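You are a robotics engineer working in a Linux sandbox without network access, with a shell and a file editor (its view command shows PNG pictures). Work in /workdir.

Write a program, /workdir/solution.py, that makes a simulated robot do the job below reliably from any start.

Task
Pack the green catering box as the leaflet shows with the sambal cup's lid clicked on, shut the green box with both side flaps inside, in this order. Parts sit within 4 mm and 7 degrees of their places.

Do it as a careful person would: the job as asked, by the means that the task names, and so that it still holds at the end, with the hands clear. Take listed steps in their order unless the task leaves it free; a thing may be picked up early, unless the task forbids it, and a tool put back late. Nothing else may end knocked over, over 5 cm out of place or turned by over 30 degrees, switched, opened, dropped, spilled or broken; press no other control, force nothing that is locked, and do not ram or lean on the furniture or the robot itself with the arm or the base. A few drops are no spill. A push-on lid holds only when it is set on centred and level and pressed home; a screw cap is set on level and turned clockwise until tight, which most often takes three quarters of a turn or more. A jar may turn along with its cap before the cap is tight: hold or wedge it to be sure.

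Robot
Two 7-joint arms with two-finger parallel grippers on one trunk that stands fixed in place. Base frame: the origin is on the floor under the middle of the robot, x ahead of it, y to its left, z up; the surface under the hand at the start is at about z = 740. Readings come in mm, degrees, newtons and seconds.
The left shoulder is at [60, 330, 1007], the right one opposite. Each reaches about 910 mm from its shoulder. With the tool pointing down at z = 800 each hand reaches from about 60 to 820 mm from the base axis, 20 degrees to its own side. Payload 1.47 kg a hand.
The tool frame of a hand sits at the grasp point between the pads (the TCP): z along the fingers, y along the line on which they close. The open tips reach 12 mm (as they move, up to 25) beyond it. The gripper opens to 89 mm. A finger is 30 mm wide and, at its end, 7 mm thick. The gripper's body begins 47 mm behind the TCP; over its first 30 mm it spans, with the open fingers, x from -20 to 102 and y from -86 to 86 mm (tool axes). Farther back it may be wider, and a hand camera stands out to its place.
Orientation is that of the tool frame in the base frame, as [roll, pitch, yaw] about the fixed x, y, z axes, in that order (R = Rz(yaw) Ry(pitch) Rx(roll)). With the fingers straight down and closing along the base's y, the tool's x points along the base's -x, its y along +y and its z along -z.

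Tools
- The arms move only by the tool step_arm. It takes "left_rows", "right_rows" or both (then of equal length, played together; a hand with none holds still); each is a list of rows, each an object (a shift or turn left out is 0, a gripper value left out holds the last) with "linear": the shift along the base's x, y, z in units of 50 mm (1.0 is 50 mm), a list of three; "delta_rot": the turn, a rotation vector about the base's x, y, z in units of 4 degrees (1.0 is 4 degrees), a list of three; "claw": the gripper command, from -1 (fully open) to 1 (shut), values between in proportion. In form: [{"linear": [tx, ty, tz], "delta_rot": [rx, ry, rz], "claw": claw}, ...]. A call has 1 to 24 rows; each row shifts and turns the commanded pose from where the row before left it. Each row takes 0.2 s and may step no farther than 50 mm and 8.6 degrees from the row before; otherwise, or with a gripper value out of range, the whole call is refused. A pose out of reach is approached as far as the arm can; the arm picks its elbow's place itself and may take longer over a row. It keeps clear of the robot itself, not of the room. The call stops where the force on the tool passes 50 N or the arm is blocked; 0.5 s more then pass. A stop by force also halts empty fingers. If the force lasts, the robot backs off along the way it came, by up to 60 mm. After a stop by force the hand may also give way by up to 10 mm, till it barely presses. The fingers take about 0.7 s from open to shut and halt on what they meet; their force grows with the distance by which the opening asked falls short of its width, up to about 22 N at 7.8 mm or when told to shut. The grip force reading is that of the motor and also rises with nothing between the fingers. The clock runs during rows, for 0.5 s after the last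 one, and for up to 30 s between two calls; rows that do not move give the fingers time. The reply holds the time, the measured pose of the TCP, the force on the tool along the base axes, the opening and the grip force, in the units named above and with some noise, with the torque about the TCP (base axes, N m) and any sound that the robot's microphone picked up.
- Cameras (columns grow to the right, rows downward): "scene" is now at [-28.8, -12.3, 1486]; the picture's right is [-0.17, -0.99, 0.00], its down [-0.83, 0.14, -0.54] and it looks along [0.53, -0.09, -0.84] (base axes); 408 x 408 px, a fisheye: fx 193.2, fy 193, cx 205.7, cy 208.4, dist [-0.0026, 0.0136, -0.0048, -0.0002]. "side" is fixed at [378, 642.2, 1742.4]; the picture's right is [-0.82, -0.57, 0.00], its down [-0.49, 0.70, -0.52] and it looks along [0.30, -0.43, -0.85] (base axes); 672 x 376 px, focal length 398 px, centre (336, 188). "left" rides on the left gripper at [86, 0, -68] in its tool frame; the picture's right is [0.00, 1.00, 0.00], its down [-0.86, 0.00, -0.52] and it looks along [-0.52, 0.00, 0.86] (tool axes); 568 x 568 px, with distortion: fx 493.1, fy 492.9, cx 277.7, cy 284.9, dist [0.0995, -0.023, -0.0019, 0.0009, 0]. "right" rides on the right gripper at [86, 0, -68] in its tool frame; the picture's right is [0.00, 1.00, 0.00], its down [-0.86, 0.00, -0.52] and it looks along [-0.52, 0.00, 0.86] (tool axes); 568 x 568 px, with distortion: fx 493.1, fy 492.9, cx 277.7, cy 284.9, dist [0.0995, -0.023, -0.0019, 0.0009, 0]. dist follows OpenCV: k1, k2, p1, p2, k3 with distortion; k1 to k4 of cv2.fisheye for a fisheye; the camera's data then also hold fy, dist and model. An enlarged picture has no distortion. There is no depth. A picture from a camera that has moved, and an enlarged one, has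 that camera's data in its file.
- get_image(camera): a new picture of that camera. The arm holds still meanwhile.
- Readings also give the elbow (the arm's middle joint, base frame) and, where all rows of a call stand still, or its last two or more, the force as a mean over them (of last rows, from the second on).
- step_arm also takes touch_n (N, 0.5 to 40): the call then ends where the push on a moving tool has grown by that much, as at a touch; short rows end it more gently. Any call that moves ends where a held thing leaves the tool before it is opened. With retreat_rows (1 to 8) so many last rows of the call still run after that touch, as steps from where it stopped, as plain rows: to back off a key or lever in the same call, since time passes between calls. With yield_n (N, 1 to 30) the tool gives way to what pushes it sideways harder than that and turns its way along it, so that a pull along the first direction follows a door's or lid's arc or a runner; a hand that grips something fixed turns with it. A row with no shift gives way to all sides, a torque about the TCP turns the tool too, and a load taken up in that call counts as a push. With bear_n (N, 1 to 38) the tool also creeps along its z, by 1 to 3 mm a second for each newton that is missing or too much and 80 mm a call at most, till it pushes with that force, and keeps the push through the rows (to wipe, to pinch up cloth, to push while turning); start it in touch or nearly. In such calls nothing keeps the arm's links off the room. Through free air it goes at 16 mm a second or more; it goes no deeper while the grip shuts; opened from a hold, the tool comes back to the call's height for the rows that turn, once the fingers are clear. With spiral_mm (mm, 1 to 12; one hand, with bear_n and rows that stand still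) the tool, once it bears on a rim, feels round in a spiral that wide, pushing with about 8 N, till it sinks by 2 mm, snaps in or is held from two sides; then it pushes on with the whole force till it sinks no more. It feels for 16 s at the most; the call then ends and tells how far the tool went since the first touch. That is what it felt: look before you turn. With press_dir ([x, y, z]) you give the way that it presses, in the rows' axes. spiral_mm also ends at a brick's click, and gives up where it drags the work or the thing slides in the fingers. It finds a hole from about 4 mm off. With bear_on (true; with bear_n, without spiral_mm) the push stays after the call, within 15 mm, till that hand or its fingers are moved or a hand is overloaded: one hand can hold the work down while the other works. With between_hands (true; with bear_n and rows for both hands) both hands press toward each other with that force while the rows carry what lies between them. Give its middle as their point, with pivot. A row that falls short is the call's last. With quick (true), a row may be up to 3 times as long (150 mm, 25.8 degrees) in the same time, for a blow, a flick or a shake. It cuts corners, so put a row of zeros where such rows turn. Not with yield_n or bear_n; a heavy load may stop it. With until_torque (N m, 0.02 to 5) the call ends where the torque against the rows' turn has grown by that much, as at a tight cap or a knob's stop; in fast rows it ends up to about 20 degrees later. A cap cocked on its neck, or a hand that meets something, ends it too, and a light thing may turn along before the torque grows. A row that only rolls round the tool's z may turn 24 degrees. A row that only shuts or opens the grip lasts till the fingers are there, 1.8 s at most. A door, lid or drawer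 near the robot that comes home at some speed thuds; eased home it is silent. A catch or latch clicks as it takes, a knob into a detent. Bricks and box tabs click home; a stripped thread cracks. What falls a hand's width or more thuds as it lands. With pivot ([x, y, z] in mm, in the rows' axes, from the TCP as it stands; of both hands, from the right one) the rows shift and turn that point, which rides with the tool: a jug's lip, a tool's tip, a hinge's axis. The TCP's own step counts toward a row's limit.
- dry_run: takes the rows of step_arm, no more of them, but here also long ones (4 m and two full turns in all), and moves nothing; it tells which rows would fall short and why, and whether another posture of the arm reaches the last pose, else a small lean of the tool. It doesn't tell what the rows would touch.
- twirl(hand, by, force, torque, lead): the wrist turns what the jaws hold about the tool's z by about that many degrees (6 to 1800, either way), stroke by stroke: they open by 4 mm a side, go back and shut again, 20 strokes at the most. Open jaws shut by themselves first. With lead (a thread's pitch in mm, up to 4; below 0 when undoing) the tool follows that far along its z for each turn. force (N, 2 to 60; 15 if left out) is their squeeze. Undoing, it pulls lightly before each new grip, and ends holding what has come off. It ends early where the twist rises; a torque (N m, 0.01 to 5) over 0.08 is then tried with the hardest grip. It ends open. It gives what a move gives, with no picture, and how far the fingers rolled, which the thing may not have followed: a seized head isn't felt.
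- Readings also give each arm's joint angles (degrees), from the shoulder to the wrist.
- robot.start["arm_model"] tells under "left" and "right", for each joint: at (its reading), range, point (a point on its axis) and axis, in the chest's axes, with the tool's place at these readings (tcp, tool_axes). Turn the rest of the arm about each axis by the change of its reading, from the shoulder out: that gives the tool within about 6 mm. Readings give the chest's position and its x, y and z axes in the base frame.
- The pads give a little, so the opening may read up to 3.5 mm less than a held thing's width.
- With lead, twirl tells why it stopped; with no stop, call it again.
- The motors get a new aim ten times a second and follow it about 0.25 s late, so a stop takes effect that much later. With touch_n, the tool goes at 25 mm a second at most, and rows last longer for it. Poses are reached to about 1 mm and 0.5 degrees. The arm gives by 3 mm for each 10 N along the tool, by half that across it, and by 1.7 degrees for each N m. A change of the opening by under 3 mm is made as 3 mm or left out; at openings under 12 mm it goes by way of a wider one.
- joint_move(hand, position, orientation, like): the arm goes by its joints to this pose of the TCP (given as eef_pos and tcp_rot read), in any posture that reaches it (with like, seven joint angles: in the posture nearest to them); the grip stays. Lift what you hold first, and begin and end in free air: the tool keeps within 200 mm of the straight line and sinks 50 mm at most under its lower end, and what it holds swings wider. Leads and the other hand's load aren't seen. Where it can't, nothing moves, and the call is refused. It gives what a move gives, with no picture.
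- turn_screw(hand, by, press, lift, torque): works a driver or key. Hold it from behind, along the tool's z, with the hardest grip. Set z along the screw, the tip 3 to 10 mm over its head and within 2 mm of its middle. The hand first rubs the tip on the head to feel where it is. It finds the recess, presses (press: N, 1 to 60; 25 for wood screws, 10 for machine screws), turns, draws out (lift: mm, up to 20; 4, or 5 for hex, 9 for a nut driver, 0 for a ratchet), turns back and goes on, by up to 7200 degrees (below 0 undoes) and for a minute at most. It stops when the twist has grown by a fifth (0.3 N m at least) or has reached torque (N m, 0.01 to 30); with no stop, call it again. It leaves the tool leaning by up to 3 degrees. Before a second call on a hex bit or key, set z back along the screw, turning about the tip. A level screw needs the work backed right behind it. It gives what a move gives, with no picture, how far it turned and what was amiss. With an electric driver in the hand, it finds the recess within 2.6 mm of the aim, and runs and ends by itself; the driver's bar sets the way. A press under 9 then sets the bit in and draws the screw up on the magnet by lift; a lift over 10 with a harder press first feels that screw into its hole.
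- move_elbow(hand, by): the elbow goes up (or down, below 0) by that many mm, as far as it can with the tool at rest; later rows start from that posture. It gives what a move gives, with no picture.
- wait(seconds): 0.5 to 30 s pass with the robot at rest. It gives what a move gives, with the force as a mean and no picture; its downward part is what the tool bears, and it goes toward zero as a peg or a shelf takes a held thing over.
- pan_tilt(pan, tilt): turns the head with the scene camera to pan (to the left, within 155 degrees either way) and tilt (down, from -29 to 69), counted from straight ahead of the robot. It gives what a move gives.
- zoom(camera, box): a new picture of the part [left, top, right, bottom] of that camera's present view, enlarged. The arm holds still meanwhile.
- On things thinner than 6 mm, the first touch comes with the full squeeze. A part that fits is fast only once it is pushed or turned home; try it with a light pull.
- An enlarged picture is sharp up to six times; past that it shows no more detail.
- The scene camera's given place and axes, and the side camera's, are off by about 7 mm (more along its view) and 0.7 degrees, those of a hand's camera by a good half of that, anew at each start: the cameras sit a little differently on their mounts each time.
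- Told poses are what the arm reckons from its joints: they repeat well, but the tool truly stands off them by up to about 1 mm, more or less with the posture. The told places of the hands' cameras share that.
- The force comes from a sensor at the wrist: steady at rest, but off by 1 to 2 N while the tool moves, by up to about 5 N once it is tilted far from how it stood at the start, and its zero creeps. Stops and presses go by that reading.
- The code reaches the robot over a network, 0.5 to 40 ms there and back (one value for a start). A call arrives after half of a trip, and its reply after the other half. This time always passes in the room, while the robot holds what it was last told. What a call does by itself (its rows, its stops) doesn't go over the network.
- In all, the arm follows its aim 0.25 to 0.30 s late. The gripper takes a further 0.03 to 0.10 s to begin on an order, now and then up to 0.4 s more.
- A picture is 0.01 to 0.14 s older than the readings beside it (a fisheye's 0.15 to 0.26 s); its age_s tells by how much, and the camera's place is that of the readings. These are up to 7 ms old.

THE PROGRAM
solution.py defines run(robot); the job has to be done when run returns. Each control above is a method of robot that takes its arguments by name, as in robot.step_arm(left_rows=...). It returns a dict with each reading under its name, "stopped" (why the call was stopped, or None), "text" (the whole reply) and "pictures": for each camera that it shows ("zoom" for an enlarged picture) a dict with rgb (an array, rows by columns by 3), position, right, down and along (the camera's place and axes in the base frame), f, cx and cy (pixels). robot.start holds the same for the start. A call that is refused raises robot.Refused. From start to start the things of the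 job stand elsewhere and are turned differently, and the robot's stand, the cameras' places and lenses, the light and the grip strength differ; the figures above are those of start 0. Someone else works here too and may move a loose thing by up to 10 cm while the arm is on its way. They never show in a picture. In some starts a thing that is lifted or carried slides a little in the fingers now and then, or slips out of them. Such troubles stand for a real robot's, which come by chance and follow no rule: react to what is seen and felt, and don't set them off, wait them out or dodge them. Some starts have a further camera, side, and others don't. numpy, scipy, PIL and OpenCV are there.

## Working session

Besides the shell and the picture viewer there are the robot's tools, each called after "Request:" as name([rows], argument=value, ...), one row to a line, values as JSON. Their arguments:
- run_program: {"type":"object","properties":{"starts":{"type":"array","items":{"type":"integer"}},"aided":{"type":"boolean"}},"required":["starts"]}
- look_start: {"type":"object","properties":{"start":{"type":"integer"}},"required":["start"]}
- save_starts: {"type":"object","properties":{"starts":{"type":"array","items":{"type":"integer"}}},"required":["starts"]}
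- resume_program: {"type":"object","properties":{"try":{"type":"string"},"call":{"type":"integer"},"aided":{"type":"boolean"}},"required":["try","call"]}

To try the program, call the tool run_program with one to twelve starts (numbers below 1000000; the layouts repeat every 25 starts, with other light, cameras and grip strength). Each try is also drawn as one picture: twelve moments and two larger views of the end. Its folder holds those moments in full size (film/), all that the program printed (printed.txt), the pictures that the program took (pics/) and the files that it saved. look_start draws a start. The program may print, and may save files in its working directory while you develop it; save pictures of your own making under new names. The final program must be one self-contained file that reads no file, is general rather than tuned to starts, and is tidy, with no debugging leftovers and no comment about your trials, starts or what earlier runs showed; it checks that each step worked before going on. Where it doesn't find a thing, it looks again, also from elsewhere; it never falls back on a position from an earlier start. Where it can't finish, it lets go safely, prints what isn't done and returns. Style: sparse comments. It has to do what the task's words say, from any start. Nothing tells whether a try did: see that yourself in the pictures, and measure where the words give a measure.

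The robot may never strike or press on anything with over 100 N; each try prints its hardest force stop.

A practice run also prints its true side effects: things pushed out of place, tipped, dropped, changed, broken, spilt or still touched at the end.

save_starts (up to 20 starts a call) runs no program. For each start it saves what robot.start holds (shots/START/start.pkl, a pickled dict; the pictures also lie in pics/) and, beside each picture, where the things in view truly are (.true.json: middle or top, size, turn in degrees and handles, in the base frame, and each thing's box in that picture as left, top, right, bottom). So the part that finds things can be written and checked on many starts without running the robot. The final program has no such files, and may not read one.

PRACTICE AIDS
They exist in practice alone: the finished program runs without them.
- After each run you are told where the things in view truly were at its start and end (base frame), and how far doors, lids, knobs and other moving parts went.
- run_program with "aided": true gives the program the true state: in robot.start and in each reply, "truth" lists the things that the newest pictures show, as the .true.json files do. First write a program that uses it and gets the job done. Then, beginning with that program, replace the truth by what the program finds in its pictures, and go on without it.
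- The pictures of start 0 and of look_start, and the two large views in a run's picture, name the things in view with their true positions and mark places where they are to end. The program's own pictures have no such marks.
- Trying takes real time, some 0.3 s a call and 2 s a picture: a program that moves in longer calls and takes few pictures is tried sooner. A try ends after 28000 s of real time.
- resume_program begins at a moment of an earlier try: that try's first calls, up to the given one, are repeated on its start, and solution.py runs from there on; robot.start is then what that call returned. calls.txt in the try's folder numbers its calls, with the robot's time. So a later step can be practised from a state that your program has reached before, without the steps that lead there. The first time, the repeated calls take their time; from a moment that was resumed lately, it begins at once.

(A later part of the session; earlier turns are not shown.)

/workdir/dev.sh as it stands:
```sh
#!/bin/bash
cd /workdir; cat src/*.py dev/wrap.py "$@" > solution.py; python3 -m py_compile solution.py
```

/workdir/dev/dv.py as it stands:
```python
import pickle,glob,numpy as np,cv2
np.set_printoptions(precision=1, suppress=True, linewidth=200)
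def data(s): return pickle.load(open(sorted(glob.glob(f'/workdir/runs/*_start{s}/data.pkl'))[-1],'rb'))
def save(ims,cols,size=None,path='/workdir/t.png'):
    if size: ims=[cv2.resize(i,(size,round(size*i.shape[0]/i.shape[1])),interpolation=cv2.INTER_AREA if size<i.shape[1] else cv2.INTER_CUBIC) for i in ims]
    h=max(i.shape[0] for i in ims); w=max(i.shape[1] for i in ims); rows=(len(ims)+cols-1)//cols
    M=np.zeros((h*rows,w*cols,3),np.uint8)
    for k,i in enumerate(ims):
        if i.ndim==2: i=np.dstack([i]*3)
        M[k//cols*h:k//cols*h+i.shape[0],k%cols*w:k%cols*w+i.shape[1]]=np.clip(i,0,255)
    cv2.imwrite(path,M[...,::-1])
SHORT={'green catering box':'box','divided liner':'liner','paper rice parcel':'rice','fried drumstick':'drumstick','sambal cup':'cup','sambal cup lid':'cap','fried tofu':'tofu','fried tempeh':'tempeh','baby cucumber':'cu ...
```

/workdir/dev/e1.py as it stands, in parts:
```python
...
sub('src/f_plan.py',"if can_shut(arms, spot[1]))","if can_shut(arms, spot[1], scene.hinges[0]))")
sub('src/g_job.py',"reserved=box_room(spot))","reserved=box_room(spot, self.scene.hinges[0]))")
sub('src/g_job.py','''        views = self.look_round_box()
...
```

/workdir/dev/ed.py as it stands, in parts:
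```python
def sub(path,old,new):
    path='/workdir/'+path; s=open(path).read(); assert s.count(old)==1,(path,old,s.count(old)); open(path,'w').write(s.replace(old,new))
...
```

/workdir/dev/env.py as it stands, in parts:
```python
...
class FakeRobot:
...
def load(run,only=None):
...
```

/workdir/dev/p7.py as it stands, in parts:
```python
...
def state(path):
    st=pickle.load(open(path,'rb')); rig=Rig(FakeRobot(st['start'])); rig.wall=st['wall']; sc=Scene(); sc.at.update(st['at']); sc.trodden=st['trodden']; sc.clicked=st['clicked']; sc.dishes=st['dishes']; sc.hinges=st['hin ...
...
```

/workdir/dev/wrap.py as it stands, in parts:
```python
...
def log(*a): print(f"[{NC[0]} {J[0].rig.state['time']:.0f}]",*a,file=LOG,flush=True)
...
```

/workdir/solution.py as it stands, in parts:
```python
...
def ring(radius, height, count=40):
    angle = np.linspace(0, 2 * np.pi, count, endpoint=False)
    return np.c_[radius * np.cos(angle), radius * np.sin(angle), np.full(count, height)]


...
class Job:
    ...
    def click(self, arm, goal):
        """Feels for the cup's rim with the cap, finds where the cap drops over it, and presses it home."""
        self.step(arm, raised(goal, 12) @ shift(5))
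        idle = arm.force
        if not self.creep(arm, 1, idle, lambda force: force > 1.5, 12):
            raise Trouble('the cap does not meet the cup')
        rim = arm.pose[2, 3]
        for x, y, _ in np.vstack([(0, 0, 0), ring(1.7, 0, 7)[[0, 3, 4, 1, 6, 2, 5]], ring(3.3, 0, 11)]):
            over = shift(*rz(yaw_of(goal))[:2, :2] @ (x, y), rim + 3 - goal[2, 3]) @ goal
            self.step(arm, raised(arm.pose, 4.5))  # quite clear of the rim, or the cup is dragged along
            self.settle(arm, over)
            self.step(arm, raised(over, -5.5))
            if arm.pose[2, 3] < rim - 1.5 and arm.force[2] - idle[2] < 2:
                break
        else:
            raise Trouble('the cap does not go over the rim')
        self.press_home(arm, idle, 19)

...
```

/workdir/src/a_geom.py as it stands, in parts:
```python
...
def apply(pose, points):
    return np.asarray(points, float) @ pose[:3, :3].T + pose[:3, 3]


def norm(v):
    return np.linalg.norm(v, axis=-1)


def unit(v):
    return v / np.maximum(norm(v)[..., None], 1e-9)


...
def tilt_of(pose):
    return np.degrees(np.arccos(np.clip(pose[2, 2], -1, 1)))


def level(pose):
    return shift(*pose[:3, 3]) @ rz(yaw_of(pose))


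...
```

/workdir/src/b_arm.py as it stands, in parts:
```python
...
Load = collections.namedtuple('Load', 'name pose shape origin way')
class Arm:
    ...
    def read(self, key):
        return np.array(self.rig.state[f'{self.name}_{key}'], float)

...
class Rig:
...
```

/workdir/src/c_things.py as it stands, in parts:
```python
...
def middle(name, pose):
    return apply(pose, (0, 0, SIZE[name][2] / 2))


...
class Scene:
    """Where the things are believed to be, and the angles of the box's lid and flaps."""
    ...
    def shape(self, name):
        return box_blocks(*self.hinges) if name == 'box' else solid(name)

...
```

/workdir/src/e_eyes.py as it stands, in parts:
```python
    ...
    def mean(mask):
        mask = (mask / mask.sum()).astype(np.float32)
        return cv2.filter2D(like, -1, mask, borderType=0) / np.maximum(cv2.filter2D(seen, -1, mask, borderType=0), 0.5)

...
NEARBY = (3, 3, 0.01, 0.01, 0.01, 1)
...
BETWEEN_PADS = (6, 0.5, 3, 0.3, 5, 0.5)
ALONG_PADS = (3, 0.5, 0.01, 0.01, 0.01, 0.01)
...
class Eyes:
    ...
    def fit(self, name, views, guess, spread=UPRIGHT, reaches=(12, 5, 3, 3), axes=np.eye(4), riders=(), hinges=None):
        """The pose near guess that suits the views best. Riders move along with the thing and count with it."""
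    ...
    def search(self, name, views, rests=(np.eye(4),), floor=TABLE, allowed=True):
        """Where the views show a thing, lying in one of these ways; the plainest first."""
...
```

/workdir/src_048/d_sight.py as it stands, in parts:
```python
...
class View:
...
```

```bash
cd /workdir; cat src/c_things.py
```

```text
# ---------------------------------------------------------------- the things, each with its origin in the middle of its base

RIM = (105.5, 69.1, 56.7)
FOOT = (95, 62.8)
LID = (101.9, 139.5)
LID_AT_REST = 105.0
HALF_SHUT = 48.0
FOLDED = 98.0
SPRUNG = 52.0
FLAP = [(0, 22.5), (18, 20), (26, 12), (47.5, 15), (47.5, 73), (0, 136)]
DIVIDERS = [((-23.7, -58), (-23.7, 58)), ((-23.7, 8.2), (86, 8.2)), ((-86, -23.6), (-23.7, -23.6)),
            ((26.3, -58), (26.3, 8.2)), ((59, -58), (59, 8.2))]
EDGES = [(-86.7, -58.8), (86.7, -58.8), (86.7, 58.8), (-86.7, 58.8)]
WALLS = [(a, b, 19.3) for a, b in DIVIDERS] + [(a, b, 25.5) for a, b in zip(EDGES, EDGES[1:] + EDGES[:1])]
SIZE = {'box': (211, 138, 57), 'liner': (176, 120, 26), 'rice': (54, 75, 40), 'drumstick': (98, 42, 32), 'cup': (40, 40, 30),
        'cap': (45, 45, 10), 'tofu': (27, 56, 29), 'tempeh': (21, 57, 32), 'cucumber': (55, 26, 25)}
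PLACE = {'liner': ('box', (0, 0, 1)), 'rice': ('liner', (-55.8, 17.7, 3)), 'drumstick': ('liner', (30.9, 33.5, 3)),
         'cup': ('liner', (0.4, -24.5, 3)), 'cap': ('cup', (0, 0, 23)), 'tofu': ('liner', (42.4, -25, 3)),
         'tempeh': ('liner', (72.8, -25, 3)), 'cucumber': ('liner', (-55.6, -40.8, 3))}
ORDER = ('liner', 'drumstick', 'rice', 'cup', 'cap', 'tofu', 'tempeh', 'cucumber')
THINGS = ('box',) + ORDER
ROUND = ('cup', 'cap')
FOODS = ('rice', 'drumstick', 'tofu', 'tempeh', 'cucumber')
# How a thing may come to lie after a fall, and from what tilt it drops back onto its base.
LYING = {'rice': [ry(90)], 'drumstick': [rx(75), rx(-75)], 'cup': [ry(85), ry(180)], 'cap': [ry(180)], 'tofu': [ry(90)], 'tempeh': [ry(90)]}
STEADY = {'rice': 25, 'drumstick': 40, 'cup': 12, 'cap': 66, 'tofu': 18, 'tempeh': 10, 'cucumber': 30}


def middle(name, pose):
    return apply(pose, (0, 0, SIZE[name][2] / 2))


def lid_frame(angle):
    """In the box's frame; the lid runs along -y from its hinge, and is shut at 0."""
    return shift(0, *RIM[1:]) @ rx(-angle)


def flap_frame(side, angle, fold):
    return lid_frame(angle) @ shift(side * LID[0]) @ ry(side * fold)


def box_blocks(angle, *folds):
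    parts = [block((-FOOT[0], FOOT[0]), (-FOOT[1], FOOT[1]), (0, 1)),
             block((-LID[0], LID[0]), (-LID[1] - 3, 0), (-0.5, 4), lid_frame(angle))]
    for side, fold in zip((-1, 1), folds):
        flap = flap_frame(side, angle, fold)
        parts += [block((-1, 0), (-66, 66), (0, 58), rz(90 - 90 * side) @ shift(FOOT[0]) @ ry(10.9)),
                  block((-1, 0), (-101, 101), (0, 57.4), rz(90 * side) @ shift(FOOT[1]) @ ry(7)),
                  block((0, side * 47.5), (-78, -13), (-0.5, 3), flap),
                  block((0, side * 24), (-115, -78), (-0.5, 3), flap)]
    return parts


def solid(name):
    x, y, z = np.array(SIZE[name]) / (2, 2, 1)
    if name == 'liner':
        return [block((-x, x), (-y, y), (0, 3))] + [
            block((min(a[0], b[0]) - 1, max(a[0], b[0]) + 1), (min(a[1], b[1]) - 1, max(a[1], b[1]) + 1), (0, top))
            for a, b, top in WALLS]
    if name in ROUND:
        return [block((-0.96 * x, 0.96 * x), (-0.4 * x, 0.4 * x), (0, z), rz(a)) for a in (0, 45, 90, 135)]
    if name == 'drumstick':
        return [block((-x + 3, 2), (-y + 2, y - 2), (0, z - 3)), block((2, x), (-11, 11), (3, z - 6))]
    return [block((-x + 1, x - 1), (-y + 1, y - 1), (0, z - 2))]


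def alike(name):
    """The turns about the vertical that leave a thing looking the same."""
    step = 30 if name in ROUND else 360 if name in ('box', 'liner', 'drumstick') else 180
    return np.array([rz(angle) for angle in range(0, 360, step)])


class Scene:
    """Where the things are believed to be, and the angles of the box's lid and flaps."""

    def __init__(self):
        self.at, self.trodden, self.dishes, self.failed, self.fallen = {}, [], [], [], set()
        self.hinges, self.clicked = np.array([LID_AT_REST, 0, 0]), False

    def after(self, name, pose):
        """The scene as it would be with a thing at another pose."""
        then = copy.deepcopy(self)
        then.move(name, pose)
        return then

    def shape(self, name):
        return box_blocks(*self.hinges) if name == 'box' else solid(name)

    def blocks(self, *without):
        return [b for name, pose in self.at.items() if name not in without for b in carried(pose, self.shape(name))]

    def obstacles(self, *without):
        """The things, the table, the trunk, and what lies behind the things, where the leaflet and the bottle stand."""
        room = [block((0, 1200), (-900, 900), (TABLE - 50, TABLE)), block((-200, 150), (-200, 200), (0, 1600))]
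        for y in range(-600, 601, 200):
            back = max([780] + [spot[0] + 50 for spot in self.trodden if abs(spot[1] - y) < 220])
            room.append(block((0, 200), (-100, 100), (0, 310), shift(back, y, TABLE) @ ry(30)))
        return self.blocks(*without) + room

    def inside(self, name):
        if name == 'box' or not {'box', name} <= self.at.keys():
            return False
        return (np.abs(middle(name, inv(self.at['box']) @ self.at[name])[:2]) < RIM[:2]).all()

    def stands(self, name):
        return tilt_of(self.at[name]) < 1 and self.at[name][2, 3] < TABLE + (30 if name == 'cap' else 6)

    def contents(self):
        return [name for name in ORDER if self.inside(name)]

    def move(self, name, pose):
        if name == 'box':
            self.at.update({rider: pose @ inv(self.at[name]) @ self.at[rider] for rider in self.contents()})
        if name == 'cap' and self.clicked:
            self.at['cup'] = pose @ inv(shift(*PLACE['cap'][1]))
        self.at[name] = pose
        self.trodden.append(pose[:2, 3])

    def target(self, name):
        parent, spot = PLACE[name]
        base = self.target('cup') if name == 'cap' and self.clicked else self.at[parent]
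        return shift(*base[:3, 3]) @ rz(yaw_of(self.at['box' if parent == 'box' else 'liner'])) @ shift(*spot)

    def error(self, name):
        """How far a thing is from its place, in mm and in degrees."""
        pose, target = self.at[name], self.target(name)
        turn = tilt_of(pose) if name in ROUND else norm(turn_between(pose @ alike(name), target)).min()
        return np.array([norm(middle(name, pose) - middle(name, target)), turn])

    def remedy(self, name):
        """The shift and the turn that bring a thing to its place, counted half from the liner and half from the box."""
        pose, ideal = self.at[name], self.after('liner', self.target('liner'))
        turns = turn_between(pose @ alike(name), self.target(name))[:, 2]
        return ((self.target(name) + ideal.target(name)) / 2 - pose)[:2, 3], min(turns, key=abs) * (name in FOODS)

    def floors(self, name, point):
        """The heights of what may lie under a thing at that point."""
        if name != 'liner' and self.after(name, shift(*point)).inside(name):
            return [TABLE + (4 if self.inside('liner') else 1)]
        away = min((norm((dish[:3, 3] - point)[:2]) for dish, _ in self.dishes), default=0 if name in FOODS else np.inf)
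        return [floor for floor, likely in ((TABLE, away > 40), (TABLE + 4, away < 100)) if likely]

    @property
    def capped(self):
        return self.clicked or self.inside('cap') and self.error('cap')[0] < 5

    @property
    def tucked(self):
        return self.hinges[0] < 65 and min(self.hinges[1:]) > 72

    def packed(self, name):
        if name == 'cup' and self.clicked:
            return True
        return self.inside(name) and (self.error(name) < (16 if name in ROUND else 10, 12)).all() and (name != 'cap' or self.clicked)


# ---------------------------------------------------------------- how each thing is held

def pinch(point, heading, lean, width, depth=0.0, roll=0.0):
    """The tool's pose when the pads' lowest corner reaches depth past point."""
    corner = np.interp(abs(lean), [0, 20], [15.5, 5])
    ahead = np.sign(lean) * (15.5 * np.cos(np.radians(lean)) - corner)
    above = 15.5 * abs(np.sin(np.radians(lean))) - depth
    return shift(*point) @ rz(heading) @ rx(roll) @ shift(ahead, 0, above) @ downward(0, lean) @ shift(z=-tip(width))


Grip = collections.namedtuple('Grip', 'width approach squeeze release drop')
GRIP = {'box': Grip(0.4, 24, 0, 14, shift(0, 0, 0.5)),
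        'liner': Grip(2, 18, 0, 12, shift(0, 0, 0.5)),
        'rice': Grip(52, 72, 50, 57, shift(0, 1, 8)),
        'drumstick': Grip(39, 60, 36.5, 43, shift(1, -2, 14) @ rz(-2)),
        'cup': Grip(39.6, 60, 36, 45, shift(-0.8, 0, 0.5)),
        'cap': Grip(44.6, 62, 37, 49, shift(0, 0, 0.5)),
        'tofu': Grip(23.5, 44, 25.8, 28, shift(0, 0, 10)),
        'tempeh': Grip(20, 40, 17.5, 23.5, shift(0, 0, 10)),
        'cucumber': Grip(24.8, 44, 22.5, 28, shift(0, 1.5, 14))}
LEANS = (0, 12, 20, 26, 32, 38, -12, -20)
HOVER = 72.0


@functools.cache
def grasps(name):
    """Ways to hold a thing, as the tool's poses in the thing's frame, and how much each is disliked."""
    if name == 'box':
        ways = [((s * 101.5, -10, 35), h, 0, 11 * s * np.sign(h)) for s in (1, -1) for h in (-90, 90)]
        ways += [((x, -66.5, 35), h, 0, 7 if h == 0 else -7) for x in (0, -45, 45) for h in (0, 180)]
    elif name == 'liner':
        ways = [((0, 8.2, 8), h, 0, 0) for h in (0, 180)]
        ways += [((x, y, 8), h, 0, 0) for x, y in ((-23.7, 31), (26.3, -22), (59, -22)) for h in (90, -90)]
    elif name == 'drumstick':
        ways = [((-20, 0, 14.3), h, 5, 19 if h == 0 else -19) for h in (0, 180)]
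    else:
        height = {'rice': 17, 'cup': 15, 'cap': 1.5, 'tofu': 14.5, 'tempeh': 19, 'cucumber': 11.5}[name]
        headings = range(0, 360, 30) if name in ROUND else (0, 180) if name == 'cucumber' else (90, -90)
        ways = [((0, 0, height), h, 0, 0) for h in headings]
    poses = [pinch(point, h, lean, GRIP[name].width, depth, roll) for point, h, depth, roll in ways for lean in LEANS]
    return np.array(poses), np.array([abs(lean) + 12 * (lean < 0) + 0.1 * norm(w[0][:2]) for w in ways for lean in LEANS])


def fork(side, angle, fold, width=3.5, back=0.0, aside=0.0, out=0.0):
    """The tool's pose, in the box's frame, when the fingers straddle a flap from above."""
    return (flap_frame(side, angle, fold) @ shift((30 + out) * side, -74 - back, -aside) @ rx(-90) @ rz(90 + 90 * side)
            @ shift(z=-tip(width)))
```

```bash
cd /workdir; cat > dev/c3.py <<'EOF'
exec(open('/workdir/dev/env.py').read())
import pickle
rows=pickle.load(open('data/caps.pkl','rb'))
out=[]
for run,S,start in rows:
    rig=Rig(FakeRobot(start)); V=[]
    for s in S:
        arm=getattr(rig,s['hand']); rig.state[arm.name+'_grip_width']=s['width']; arm.load=s['load'] and Load(s['load'][0],s['load'][1],Scene().shape(s['load'][0]),None,None)
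        v=View(arm,s['pic']); v.near=[]; v.s=s; arm.mount=s['mount']; arm.grey=s['grey']; V.append(v)
    g,h,l=V
    sc=Scene(); sc.at=dict(l.s['at']); E=Eyes(rig,sc)
    def T(v,n): t=v.s['truth'][n]; return np.array(t['centre'])
    R=level(l.tool)[:3,:3]; x=unit(l.tool[:3,0]*(1,1,0)); y=np.cross((0,0,1),x)*-1; R=np.array([x,y,(0,0,1)])
    true=R@(T(l,'cup')-T(l,'cap'))
    res={}
    cupH=middle('cup',sc.at['cup'])
    fl=E.fit('cup',[l],sc.at['cup'],NEARBY); cupL=middle('cup',fl.pose)
    fb=E.fit('cup',[l,h],sc.at['cup'],NEARBY); cupB=middle('cup',fb.pose)
    P0=h.load.pose
    caps={}
    caps['prior']=middle('cap',l.tool@P0)
    for k,sp in (('between',BETWEEN_PADS),('along',ALONG_PADS),('xz',(3,0.5,1,0.01,0.01,0.01))):
        f=E.fit('cap',[l],l.tool@(l.load.pose if k=='between' else P0),sp,axes=l.tool); caps[k]=apply(f.pose,(0,0,0))+(0,0,5)
    e=lambda p,n:R@(p-T(l,n))
    print(run[:14],l.arm.name[0],f'{180-tilt_of(l.tool):.0f}','cupH',e(cupH,'cup')[:2],'cupL',e(cupL,'cup')[:2],f'{fl.agreement:.2f} {fl.shown:.2f}','|',*[f'{k} {e(c,"cap")}' for k,c in caps.items()],'tilt',l.s['truth']['cap']['tilt'])
    out.append([np.r_[e(c,'cup')[:2]] for c in (cupH,cupL,cupB)]+[e(c,'cap')[:2] for c in caps.values()])
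out=np.array(out)
for i,a in enumerate(('cupH','cupL','cupB')):
    for j,b in enumerate(('prior','between','along','xz')):
        d=out[:,i]-out[:,3+j]; print(a,b,np.median(d,0).round(2),d.std(0).round(2),'within1.2',(norm(d-np.median(d,0))<1.2).mean().round(2), 'max',norm(d-np.median(d,0)).max().round(1))
EOF
export OMP_NUM_THREADS=1 OPENBLAS_NUM_THREADS=1; timeout 500 python3 dev/c3.py
```

```text
040_start11 r 21 cupH [-0.1 -2.6] cupL [-0.4 -2.6] 0.44 0.19 | prior [-0.5 -2.1 -0.2] between [-0.2 -2.3  0.4] along [-0.7 -2.2 -0.3] xz [-0.1 -2.3  0.6] tilt 1
040_start12 r 0 cupH [-1.1  2.3] cupL [-1.1  2.6] 0.35 0.54 | prior [-2.   2.7 -0.2] between [-1.2  2.3  0.2] along [-1.6  2.4 -0.2] xz [-1.5  2.4 -0.1] tilt 0
040_start13 r 25 cupH [ 2.2 -0.5] cupL [ 2.2 -0.5] 0.00 0.00 | prior [-3.2 -0.5 -1.1] between [-0.1 -0.1 -0.8] along [ 0.3 -0.3  0.6] xz [ 0.  -0.1 -0.4] tilt 0
040_start15 r 0 cupH [0.1 1.1] cupL [-0.2  1.3] 0.29 0.51 | prior [-2.2  1.6 -0.4] between [-0.6  1.3  0.5] along [-1.5  1.2 -0.4] xz [-1.   1.4  0.1] tilt 1
040_start16 r 1 cupH [-0.7  0.4] cupL [-0.8  0.3] 0.58 0.51 | prior [-2.2 -0.4 -0.2] between [-0.5 -0.2  0.7] along [-1.2 -0.2 -0.2] xz [-0.8 -0.2  0.4] tilt 0
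040_start20 r 0 cupH [2.9 1.9] cupL [-0.5  4.1] 0.31 0.13 | prior [ 3.2  2.3 -1.1] between [ 2.   1.8 -0.2] along [ 1.4  1.9 -1.1] xz [2.2 1.8 0. ] tilt 0
044_start22 r 1 cupH [2.1 0.2] cupL [2.4 0.2] 0.60 0.48 | prior [ 3.5 -0.2 -0.2] between [ 2.6 -0.   1.4] along [ 1.4 -0.1 -0.2] xz [ 2.6 -0.   1.4] tilt 0
044_start24 r 0 cupH [-0.3 -1.1] cupL [-0.5 -1. ] 0.40 0.51 | prior [-4.3 -1.1 -0.7] between [-1.4 -0.8  0.2] along [-2.1 -1.  -0.6] xz [-1.5 -0.8  0.1] tilt 0
044_start3 r 0 cupH [1.  2.4] cupL [0.7 2.6] 0.40 0.49 | prior [-0.2  2.8 -0.3] between [1.  2.5 0.6] along [-0.   2.4 -0.3] xz [0.8 2.5 0.4] tilt 1
044_start7 r 0 cupH [3.4 1.3] cupL [-0.4  1.8] 0.44 0.19 | prior [ 4.   1.1 -0.6] between [2.8 0.9 0.1] along [ 2.2  0.7 -0.7] xz [2.9 0.9 0.3] tilt 0
044_start9 r 0 cupH [1.9 1.2] cupL [1.7 0.7] 0.53 0.49 | prior [2.2 1.2 0.4] between [1.2 1.2 1.6] along [0.3 1.3 0.4] xz [1.1 1.2 1.5] tilt 0
048_start116 r 12 cupH [1.2 0.7] cupL [1.5 1. ] 0.85 0.56 | prior [ 2.8  1.3 -0.5] between [1.4 1.1 0.1] along [ 1.1  1.1 -0.1] xz [ 1.   1.1 -0.2] tilt 0
048_start29 r 0 cupH [1.  0.8] cupL [2.1 1.7] 0.63 0.52 | prior [4.6 1.6 0.1] between [2.5 1.4 0.8] along [1.9 1.5 0.1] xz [2.6 1.4 0.9] tilt 1
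048_start35 r 1 cupH [-0.2  0.1] cupL [-0.6 -0. ] 0.42 0.54 | prior [-4.6  0.1  0. ] between [-1.   0.4  1.8] along [-2.3  0.1  0. ] xz [-1.2  0.4  1.5] tilt 1
048_start38 r 26 cupH [0.4 2.6] cupL [0.4 2.6] 0.00 0.00 | prior [1.7 2.3 0.2] between [0.8 2.2 1.1] along [ 0.6  2.2 -0.3] xz [0.9 2.2 1.2] tilt 0
048_start39 r 0 cupH [1.1 1.4] cupL [1.2 1.4] 0.60 0.51 | prior [ 1.4  1.8 -0.4] between [1.7 1.6 0.7] along [ 0.6  1.4 -0.4] xz [1.4 1.6 0.4] tilt 0
048_start42 r 0 cupH [ 0.2 -2.6] cupL [ 0.5 -2.8] 0.41 0.50 | prior [-0.3 -2.3 -0.2] between [ 0.6 -2.5  0.5] along [-0.1 -2.5 -0.2] xz [ 0.3 -2.5  0.3] tilt 0
048_start42 r 1 cupH [-0.5 -2.2] cupL [-0.6 -2.2] 0.49 0.51 | prior [-1.  -3.5  0.7] between [-0.  -2.6  1.2] along [-0.5 -2.7  0.7] xz [-0.1 -2.7  1.1] tilt 0
053_start38 r 26 cupH [-0.1  3.4] cupL [-0.1  3.4] 0.00 0.00 | prior [ 1.1  2.4 -1.1] between [0.6 2.3 1. ] along [ 0.2  2.3 -1.5] xz [0.6 2.3 1. ] tilt 0
053_start41 r 1 cupH [ 2.5 -2.3] cupL [ 2.6 -2.1] 0.46 0.44 | prior [ 0.1 -3.3 -0.2] between [ 2.  -2.2  0.5] along [ 1.3 -2.5 -0.2] xz [ 2.  -2.3  0.6] tilt 0
053_start41 r 1 cupH [ 1.6 -2.1] cupL [ 1.9 -1.9] 0.38 0.46 | prior [ 0.4 -1.2 -1.5] between [ 2.  -1.5 -0.1] along [ 0.3 -1.4 -1.5] xz [ 1.8 -1.5 -0.3] tilt 0
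053_start42 r 1 cupH [ 0.2 -2.6] cupL [ 0.4 -2.8] 0.39 0.50 | prior [-0.2 -2.9  0.1] between [ 0.6 -2.4  1. ] along [-0.3 -2.7  0.1] xz [ 0.3 -2.4  0.7] tilt 0
053_start43 r 0 cupH [ 3.9 -0.7] cupL [ 0.1 -1.7] 0.27 0.11 | prior [ 5.9 -1.   0.2] between [ 3.6 -0.4  1.2] along [ 2.6 -0.7  0.2] xz [ 3.6 -0.4  1.2] tilt 0
053_start43 r 1 cupH [ 3.8 -0.6] cupL [ 0.2 -1.9] 0.27 0.11 | prior [ 5.9  0.3 -0.2] between [3.8 0.5 0.2] along [ 3.5  0.4 -0.2] xz [4.  0.4 0.5] tilt 0
053_start52 l 1 cupH [ 1.4 -0.2] cupL [ 1.4 -0.6] 0.40 0.48 | prior [ 1.6  0.1 -0.1] between [ 1.2 -0.3  0.5] along [ 0.6 -0.3 -0.1] xz [ 1.1 -0.3  0.3] tilt 0
053_start54 r 0 cupH [1.9 0.3] cupL [-1.7 -0.3] 0.28 0.11 | prior [ 3.1  0.3 -0.2] between [2.4 0.2 0.9] along [ 1.5  0.2 -0.2] xz [2.4 0.2 0.9] tilt 0
053_start55 r 1 cupH [-0.5 -1.6] cupL [-0.5 -1.8] 0.36 0.50 | prior [-2.4 -1.3 -0.4] between [ 0.2 -1.4  0.7] along [-0.8 -1.4 -0.4] xz [-0.2 -1.3  0.3] tilt 0
053_start64 r 0 cupH [2.6 0.5] cupL [-1.2 -0.4] 0.41 0.19 | prior [ 2.8  0.9 -0.2] between [2.1 0.4 0.6] along [ 1.3  0.3 -0.2] xz [2.  0.5 0.5] tilt 0
055_start41 r 0 cupH [ 2.6 -2.5] cupL [ 2.8 -2.1] 0.50 0.44 | prior [ 0.4 -1.7 -0. ] between [ 1.9 -2.   0.7] along [ 1.2 -2.  -0. ] xz [ 1.8 -2.   0.6] tilt 1
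055_start52 l 1 cupH [ 1.6 -0.6] cupL [ 1.6 -0.8] 0.97 0.49 | prior [ 1.8  0.1 -0.1] between [ 1.  -0.4  0.4] along [ 0.2 -0.2 -0.1] xz [ 1.1 -0.4  0.5] tilt 0
055_start56 r 0 cupH [ 2.9 -1.7] cupL [-0.2 -3.3] 0.27 0.11 | prior [ 5.2 -2.  -0.1] between [ 3.2 -2.1  0.3] along [ 2.8 -2.1 -0.1] xz [ 3.2 -2.1  0.3] tilt 1
055_start58 r 32 cupH [ 1.2 -0.7] cupL [ 1.2 -0.7] 0.00 0.00 | prior [-2.7 -0.6 -0.4] between [-1.3 -0.5 -0.7] along [-1.2 -0.5  0.6] xz [-1.3 -0.5 -0.7] tilt 0
055_start62 r 0 cupH [ 1.6 -0.5] cupL [ 1.8 -0.6] 0.36 0.44 | prior [ 0.4 -0.7  0.4] between [ 1.7 -1.2  1.2] along [ 0.9 -1.2  0.4] xz [ 1.5 -1.2  1. ] tilt 0
055_start66 r 0 cupH [1.4 1.7] cupL [1.5 1.7] 0.50 0.55 | prior [ 1.7  2.  -0.9] between [1.  1.7 0.3] along [ 0.1  1.9 -0.9] xz [1.  1.7 0.4] tilt 1
055_start70 r 1 cupH [ 1.8 -0.8] cupL [-2.  -2.7] 0.27 0.11 | prior [ 2.2 -0.3 -0.2] between [ 1.5 -0.4 -0.3] along [ 1.6 -0.4 -0.2] xz [ 1.7 -0.4 -0.1] tilt 0
cupH prior [-0.1 -0.2] [2.  0.5] within1.2 0.4 max 5.6
cupH between [ 0.1 -0.1] [0.8 0.4] within1.2 0.89 max 2.4
cupH along [ 0.8 -0. ] [0.7 0.4] within1.2 0.89 max 1.8
cupH xz [ 0.2 -0.1] [0.8 0.4] within1.2 0.89 max 2.3
cupL prior [-0.2 -0.3] [2.9 0.8] within1.2 0.34 max 5.9
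cupL between [-0.2 -0.2] [1.7 0.8] within1.2 0.69 max 4.1
cupL along [ 0.6 -0.1] [1.7 0.8] within1.2 0.69 max 4.7
cupL xz [-0.  -0.2] [1.7 0.8] within1.2 0.69 max 4.4
cupB prior [-0.1 -0.3] [2.  0.5] within1.2 0.4 max 5.6
cupB between [ 0.  -0.2] [0.8 0.4] within1.2 0.89 max 2.6
cupB along [ 0.8 -0. ] [0.7 0.4] within1.2 0.89 max 1.9
cupB xz [ 0.2 -0.2] [0.8 0.4] within1.2 0.89 max 2.4
```

```bash
cd /workdir; cat > dev/c1.py <<'EOF'
import sys,re,glob,numpy as np,pickle
np.set_printoptions(precision=1,suppress=True,linewidth=200)
for d in sorted(sum((glob.glob(f'/workdir/runs/{r}_start*') for r in sys.argv[1:]),[])):
    try: T=[l for l in open(d+'/trace.txt')]
    except OSError: continue
    L=open(d+'/log.txt').read().split('\n')
    for i,l in enumerate(L):
        if '] click' not in l: continue
        n=lambda s:int(s[1:].split()[0])
        b=next((k for k in L[i:i+8] if 'creep 1.5' in k),None)
        if not b: continue
        end=n(b)-int(re.search(r'creep 1.5 \w+ (\d+)',b)[1])
        P={int(t.split()[0]):np.array(re.search(r' [lr] \[([^]]*)\]',t)[1].split(),float) for t in T if re.search(r' [lr] \[',t)}
        k0=max(k for k in P if k<=n(l))
        a=P[k0]; f=P[n(l)+1]; x=(f-a)[:2]; x/=np.linalg.norm(x); y=np.array([x[1],-x[0]])
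        R=np.array([x,y]); took=[k for k in L[:i] if 'took' in k][-1].split('took')[1].split('cost')[0]
        print(d[14:],took,'hit',R@(P[end]-a)[:2],'pressed',R@(P[n(b)]-a)[:2],'calls',end-n(l))
EOF
python3 dev/c1.py 053 055; grep -n "click\|put/" runs/055_start52/trace.txt | grep -n "click" | cut -c1-170 | head -50
```

```text
053_start38  right 180/26  hit [-2.3 -1.5] pressed [-2.1 -1. ] calls 23
053_start41  right 120/0  hit [-1.6  1.8] pressed [-1.3  1.9] calls 48
053_start42  right 120/0  hit [-1.8 -0.9] pressed [-1.5 -1.4] calls 23
053_start43  right 120/0  hit [-2.2  0.2] pressed [-1.9 -0.1] calls 23
053_start52  left 330/0  hit [ 0.2 -0.8] pressed [ 0.1 -1.1] calls 13
053_start54  right 120/0  hit [-1.9 -0.7] pressed [-1.3 -0.6] calls 23
053_start55  right 150/0  hit [1.4 0.6] pressed [1.9 0.2] calls 18
053_start64  right 150/0  hit [-0.6 -0.3] pressed [-0.1 -0. ] calls 21
055_start41  right 120/0  hit [0.9 1.7] pressed [1.1 1.6] calls 32
055_start52  left 0/0  hit [-3.  -1.6] pressed [-2.4 -1.6] calls 70
055_start56  right 120/0  hit [-0.7  1.5] pressed [-0.2  1.6] calls 44
055_start58  right 180/32  hit [-1.1  0.1] pressed [-1.2  0.4] calls 27
055_start62  right 120/0  hit [-0.2  1.6] pressed [0.3 1.5] calls 29
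055_start66  right 180/0  hit [-0.6 -0.8] pressed [-0.1 -0.5] calls 23
055_start70  right 120/0  hit [ 0.7 -0.8] pressed [ 1.2 -0.9] calls 30
1:177:242 put/click step_ 3 1.2s l [347.9  -4.9 803.6] [47, 11, 2, 134, -1, 36, -41] w44.8 g17.1 F[-0.5  0.2  0.2]
2:178:243 put/click step_ 3 1.1s l [347.9  -5.  802.7] [47, 11, 2, 134, -1, 36, -41] w44.8 g16.9 F[-0.7  0.2  0.4]
3:179:244 put/click step_ 3 1.2s l [348.   -5.2 801.6] [47, 11, 2, 134, -1, 36, -41] w44.8 g17.4 F[-0.6  0.1  0.4]
4:180:245 put/click step_ 3 1.1s l [347.9  -4.9 800.6] [47, 11, 2, 134, -1, 35, -40] w44.8 g16.6 F[-0.6  0.3  0.3]
5:181:246 put/click step_ 3 1.1s l [348.   -5.  799.7] [46, 11, 3, 134, 0, 35, -41] w44.8 g16.7 F[-0.7  0.2  0.2]
6:182:247 put/click step_ 3 1.1s l [348.   -5.  798.8] [47, 11, 2, 134, -1, 35, -41] w44.8 g16.9 F[-0.7  0.1  0.1]
7:183:248 put/click step_ 3 1.2s l [348.1  -5.2 798. ] [47, 12, 2, 134, -1, 35, -41] w44.8 g17.0 F[-0.6  0.   0.6]
8:184:249 put/click step_ 3 1.1s l [347.4  -4.2 797.7] [47, 12, 2, 134, -1, 35, -41] w44.8 g16.9 F[-0.9  0.   2.7]
9:185:250 put/click step_ 3 1.1s l [347.2  -4.  801.5] [47, 11, 3, 134, -1, 36, -41] w44.8 g16.6 F[-0.7  0.2  0.1]
10:186:251 put/click step_ 3 1.1s l [348.1  -0.6 800.3] [47, 10, 2, 135, -1, 35, -41] w44.8 g17.0 F[-0.3  0.3  0.2]
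11:187:252 put/click step_ 3 1.2s l [347.3   0.5 800.5] [46, 10, 2, 135, -1, 35, -41] w44.4 g17.5 F[-0.3 -0.1  0.5]
12:188:253 put/click step_ 3 1.1s l [347.1  -0.7 800.6] [47, 10, 2, 135, -1, 35, -40] w44.4 g17.2 F[-0.3  0.4  0.5]
13:189:254 put/click step_ 3 1.1s l [348.2  -0.6 797.4] [46, 11, 2, 135, -1, 34, -41] w44.4 g17.0 F[-0.4  0.   3.7]
14:190:255 put/click step_ 3 1.1s l [348.4   0.6 800. ] [46, 10, 2, 136, -1, 34, -41] w44.4 g16.8 F[-0.2  0.1  0. ]
15:191:256 put/click step_ 3 1.2s l [347.4  -2.4 800.8] [46, 11, 3, 134, -1, 35, -41] w44.4 g17.4 F[-0.3  0.5  0. ]
16:192:257 put/click step_ 3 1.1s l [347.1  -1.7 800.8] [46, 11, 3, 135, -1, 35, -41] w44.4 g16.9 F[-0.4  0.3  0.3]
17:193:258 put/click step_ 3 1.1s l [347.9  -1.4 800.8] [46, 10, 3, 135, -1, 34, -41] w44.4 g16.6 F[-0.5  0.1  0.1]
18:194:259 put/click step_ 3 1.1s l [347.8  -2.8 796.7] [47, 11, 3, 135, -1, 34, -40] w44.4 g17.2 F[-0.2 -0.3  3.9]
19:195:260 put/click step_ 3 1.2s l [347.7  -2.3 799.4] [46, 11, 3, 135, -2, 34, -40] w44.4 g17.2 F[-0.3  0.3  0.2]
20:196:261 put/click step_ 3 1.1s l [348.6   1.5 800.8] [46, 10, 3, 135, -1, 35, -41] w44.4 g16.8 F[-0.3  0.1  0.2]
21:197:262 put/click step_ 3 1.1s l [348.    1.5 796.3] [46, 11, 3, 136, -1, 33, -41] w44.4 g16.8 F[0.5 0.2 2.5]
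22:198:263 put/click step_ 3 1.1s l [347.6   1.4 800.2] [46, 10, 3, 136, -1, 34, -41] w44.4 g16.7 F[-0.3  0.5  0.2]
23:199:264 put/click step_ 3 1.2s l [347.7   1.4 800.2] [46, 10, 3, 135, -1, 35, -41] w44.4 g16.9 F[0.  0.3 0. ]
24:200:265 put/click step_ 3 1.1s l [346.6   1.7 801.2] [46, 10, 3, 136, -1, 35, -40] w44.4 g17.2 F[-0.2  0.7  0.1]
25:201:266 put/click step_ 3 1.1s l [346.4   1.3 800.1] [46, 10, 3, 136, -1, 34, -41] w44.4 g17.1 F[-0.3  0.2 -0.1]
26:202:267 put/click step_ 3 1.1s l [347.8   1.1 796.2] [46, 11, 3, 135, -1, 34, -41] w44.4 g17.0 F[-0.5  0.6  2.1]
27:203:268 put/click step_ 3 1.2s l [347.4   1.1 799.7] [46, 10, 3, 136, -1, 34, -41] w44.4 g17.0 F[-0.5  0.3  0. ]
28:204:269 put/click step_ 3 1.1s l [348.8  -1.  801.1] [46, 10, 3, 135, -1, 35, -41] w44.4 g17.2 F[0.  0.4 0.2]
29:205:270 put/click step_ 3 1.1s l [349.4  -2.1 796.3] [46, 12, 3, 134, -1, 35, -40] w44.4 g16.9 F[-0.4  0.5  2.9]
30:206:271 put/click step_ 3 1.1s l [349.2  -1.6 799.5] [46, 11, 3, 134, -1, 35, -40] w44.4 g16.9 F[-0.7  0.2  0.3]
31:207:272 put/click step_ 3 1.2s l [345.8  -0.7 800.7] [46, 10, 3, 135, -1, 35, -41] w44.4 g16.8 F[-0.3  0.   0. ]
32:208:273 put/click step_ 3 1.2s l [347.2  -0.8 800.7] [46, 10, 3, 135, -2, 34, -40] w44.4 g16.9 F[-0.3  0.1  0. ]
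33:209:274 put/click step_ 3 1.1s l [345.5  -1.8 800.6] [46, 10, 3, 135, -2, 35, -40] w44.4 g16.9 F[-0.6  0.2  0.4]
34:210:275 put/click step_ 3 1.1s l [347.1  -2.1 797.4] [46, 11, 3, 135, -1, 34, -41] w44.4 g16.7 F[-0.7  0.3  3.8]
35:211:276 put/click step_ 3 1.2s l [346.2  -0.9 799.2] [46, 10, 3, 135, -1, 34, -41] w44.4 g16.9 F[-0.3  0.3  0.3]
36:212:277 put/click step_ 3 1.1s l [349.1   0.1 801.5] [46, 10, 3, 135, -1, 35, -41] w44.4 g16.6 F[-0.4  0.1  0.1]
37:213:278 put/click step_ 3 1.1s l [350.1   0.1 800.6] [46, 11, 3, 135, -1, 35, -41] w44.4 g17.0 F[-0.5  0.1  0.4]
38:214:279 put/click step_ 3 1.1s l [349.    1.  800.5] [46, 10, 3, 135, -2, 35, -41] w44.4 g16.2 F[-0.2  0.3  0.6]
39:215:280 put/click step_ 3 1.2s l [349.1  -0.1 796.1] [46, 11, 3, 135, -1, 34, -41] w44.4 g16.3 F[-0.4 -0.1  2.4]
40:216:281 put/click step_ 3 1.1s l [349.1  -0.1 800.3] [46, 10, 3, 135, -1, 34, -41] w44.4 g16.9 F[-0.4  0.3  1. ]
41:217:282 put/click step_ 3 1.1s l [346.5   0.1 800.1] [46, 10, 3, 135, -1, 34, -41] w44.4 g16.9 F[-0.5  0.4  0.6]
42:218:283 put/click step_ 3 1.1s l [345.3   0.1 801.1] [46, 10, 3, 136, -1, 34, -41] w44.4 g16.7 F[-0.3  0.6  0.3]
43:219:284 put/click step_ 3 1.1s l [346.4   1.1 800.3] [46, 10, 3, 136, -2, 34, -40] w44.4 g16.6 F[-0.3  0.4  0.3]
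44:220:285 put/click step_ 3 1.2s l [345.9  -0.3 797.6] [46, 10, 3, 136, -1, 34, -41] w44.4 g16.9 F[0.1 0.6 2.9]
45:221:286 put/click step_ 3 1.1s l [345.8  -0.5 799.6] [46, 10, 4, 135, -1, 34, -41] w44.4 g17.2 F[-0.2  0.7 -0.1]
46:222:287 put/click step_ 3 1.1s l [347.2  -3.3 800.9] [46, 11, 4, 135, -1, 35, -41] w44.4 g16.7 F[-0.4  0.4  0.3]
47:223:288 put/click step_ 3 1.1s l [348.1  -3.3 796.6] [46, 12, 3, 134, -2, 34, -40] w44.4 g16.3 F[-0.1  0.6  2.4]
48:224:289 put/click step_ 3 1.2s l [347.5  -3.1 799.7] [46, 11, 4, 134, -2, 35, -40] w44.4 g16.8 F[-0.3  0.2  0.2]
49:225:290 put/click step_ 3 1.1s l [349.8  -2.9 800.7] [45, 11, 4, 134, -1, 35, -41] w44.4 g17.1 F[-0.2  0.3  0.3]
50:226:291 put/click step_ 3 1.1s l [348.8  -3.  800.7] [46, 11, 3, 134, -2, 35, -40] w44.4 g16.8 F[-0.4  0.5  0.3]
```

```bash
cd /workdir; cat dev/ed.py; python3 - <<'EOF'
exec(open('dev/ed.py').read())
sub('g_job',"""        for x, y, _ in np.vstack([(0, 0, 0), ring(1.7, 0, 7)[[0, 3, 4, 1, 6, 2, 5]], ring(3.3, 0, 11)]):
""","""        near = np.vstack([(0, 0, 0), ring(1.5, 0, 7)[[3, 0, 4, 1, 6, 2, 5]]])
        for x, y, _ in np.vstack([near, near, ring(3.2, 0, 11), near]) - (0.7, 0, 0):
""")
EOF
./dev.sh; grep -n "near = " solution.py; cat dev/g.sh dev/sh.sh dev/lg.sh
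```

```text
def sub(path,old,new):
    path='/workdir/'+path; s=open(path).read(); assert s.count(old)==1,(path,old,s.count(old)); open(path,'w').write(s.replace(old,new))
def between(path,a,b,new):
    path='/workdir/'+path; s=open(path).read(); i=s.index(a); j=s.index(b,i) if b else len(s); open(path,'w').write(s[:i]+new+s[j:])
674:        self.near = carried(arm.other.pose, hand_blocks(arm.other.width) + arm.other.burden)
989:        rests, near = [np.eye(4)] + LYING.get(name, []) * (name != 'cap'), norm(GRID - point[:2]) < 45
#!/bin/bash
# short digest of a run's logs
for d in /workdir/runs/$1_start${2:-*}; do echo "== ${d##*_start} $(( ($(stat -c %Y $d/log.txt)-$(stat -c %Y $d/solution.py))/60 ))min"
grep -E "LOCATE|HOLLOW|RESCUE|SLIP|NOWAY|TROUBLE in (pack|shut|set_box|recover)|MOVED|POSTURE|Error" $d/log.txt | grep -v "slipped out" | sed -E "s/\['pack', //; s/ from \[[^]]*\]//; s/ \[7[0-9.]*, [0-9.]*\] box.*//; s/ out \[.*//; s/\.0([], ])/\1/g; s/  +/ /g; s/^\[([0-9]+) [0-9]+\]/\1/" | cut -c1-130 | head -${N:-24}; done
#!/bin/bash
# sh.sh run start from-pattern n : compact log with runs of box fits merged
grep -m1 -A3000 -E "$3" /workdir/runs/$1_start$2/log.txt | grep -vE "fit box \[[0-9]+\] |TEXT step_arm (left|right)_mean|grip|fit [a-z]{3,9} \[[0-9]+, [0-9]+\]|\] (unload|recover)" | awk '/fit box/{ n++; match($0,/\] 0\.[0-9]+/); v=substr($0,RSTART+2,4); if(v>best){best=v; line=$0} next} {if(line){print "   best of",n,line; line=""; best=0;n=0} print}' | sed -E 's/  +/ /g; s/\[[0-9]+, [0-9, ]+\] //' | head -${4:-30} | cut -c1-${W:-140}
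#!/bin/bash
# lg.sh run start pattern before after : the log round the first match
grep -m${M:-1} -E -B${4:-6} -A${5:-6} "$3" /workdir/runs/$1_start$2/log.txt | sed -E "s/\.0([], ])/\1/g; s/\. / /g; s/\.\]/]/g; s/  +/ /g; s/\[ /[/g; s/^\[([0-9]+) [0-9]+\]/\1/; s/the force on the tool changed.*tool got/TOUCH/; s/; the commanded pose is now the measured one//" | grep -vE "^[0-9]+ (unload|recover|TROUBLE in pack)" | cut -c1-${W:-150}Traceback (most recent call last):
  File "<stdin>", line 2, in <module>
  File "<string>", line 2, in sub
FileNotFoundError: [Errno 2] No such file or directory: '/workdir/g_job'
```

```bash
cd /workdir; python3 - <<'EOF'
exec(open('dev/ed.py').read())
sub('src/g_job.py',"""        for x, y, _ in np.vstack([(0, 0, 0), ring(1.7, 0, 7)[[0, 3, 4, 1, 6, 2, 5]], ring(3.3, 0, 11)]):
""","""        near = np.vstack([(0, 0, 0), ring(1.5, 0, 7)[[3, 0, 4, 1, 6, 2, 5]]])
        for x, y, _ in np.vstack([near, near, ring(3.2, 0, 11), near]) - (0.7, 0, 0):
""")
EOF
./dev.sh; grep -n "near = np" solution.py
```

```text
1696:        near = np.vstack([(0, 0, 0), ring(1.5, 0, 7)[[3, 0, 4, 1, 6, 2, 5]]])
```

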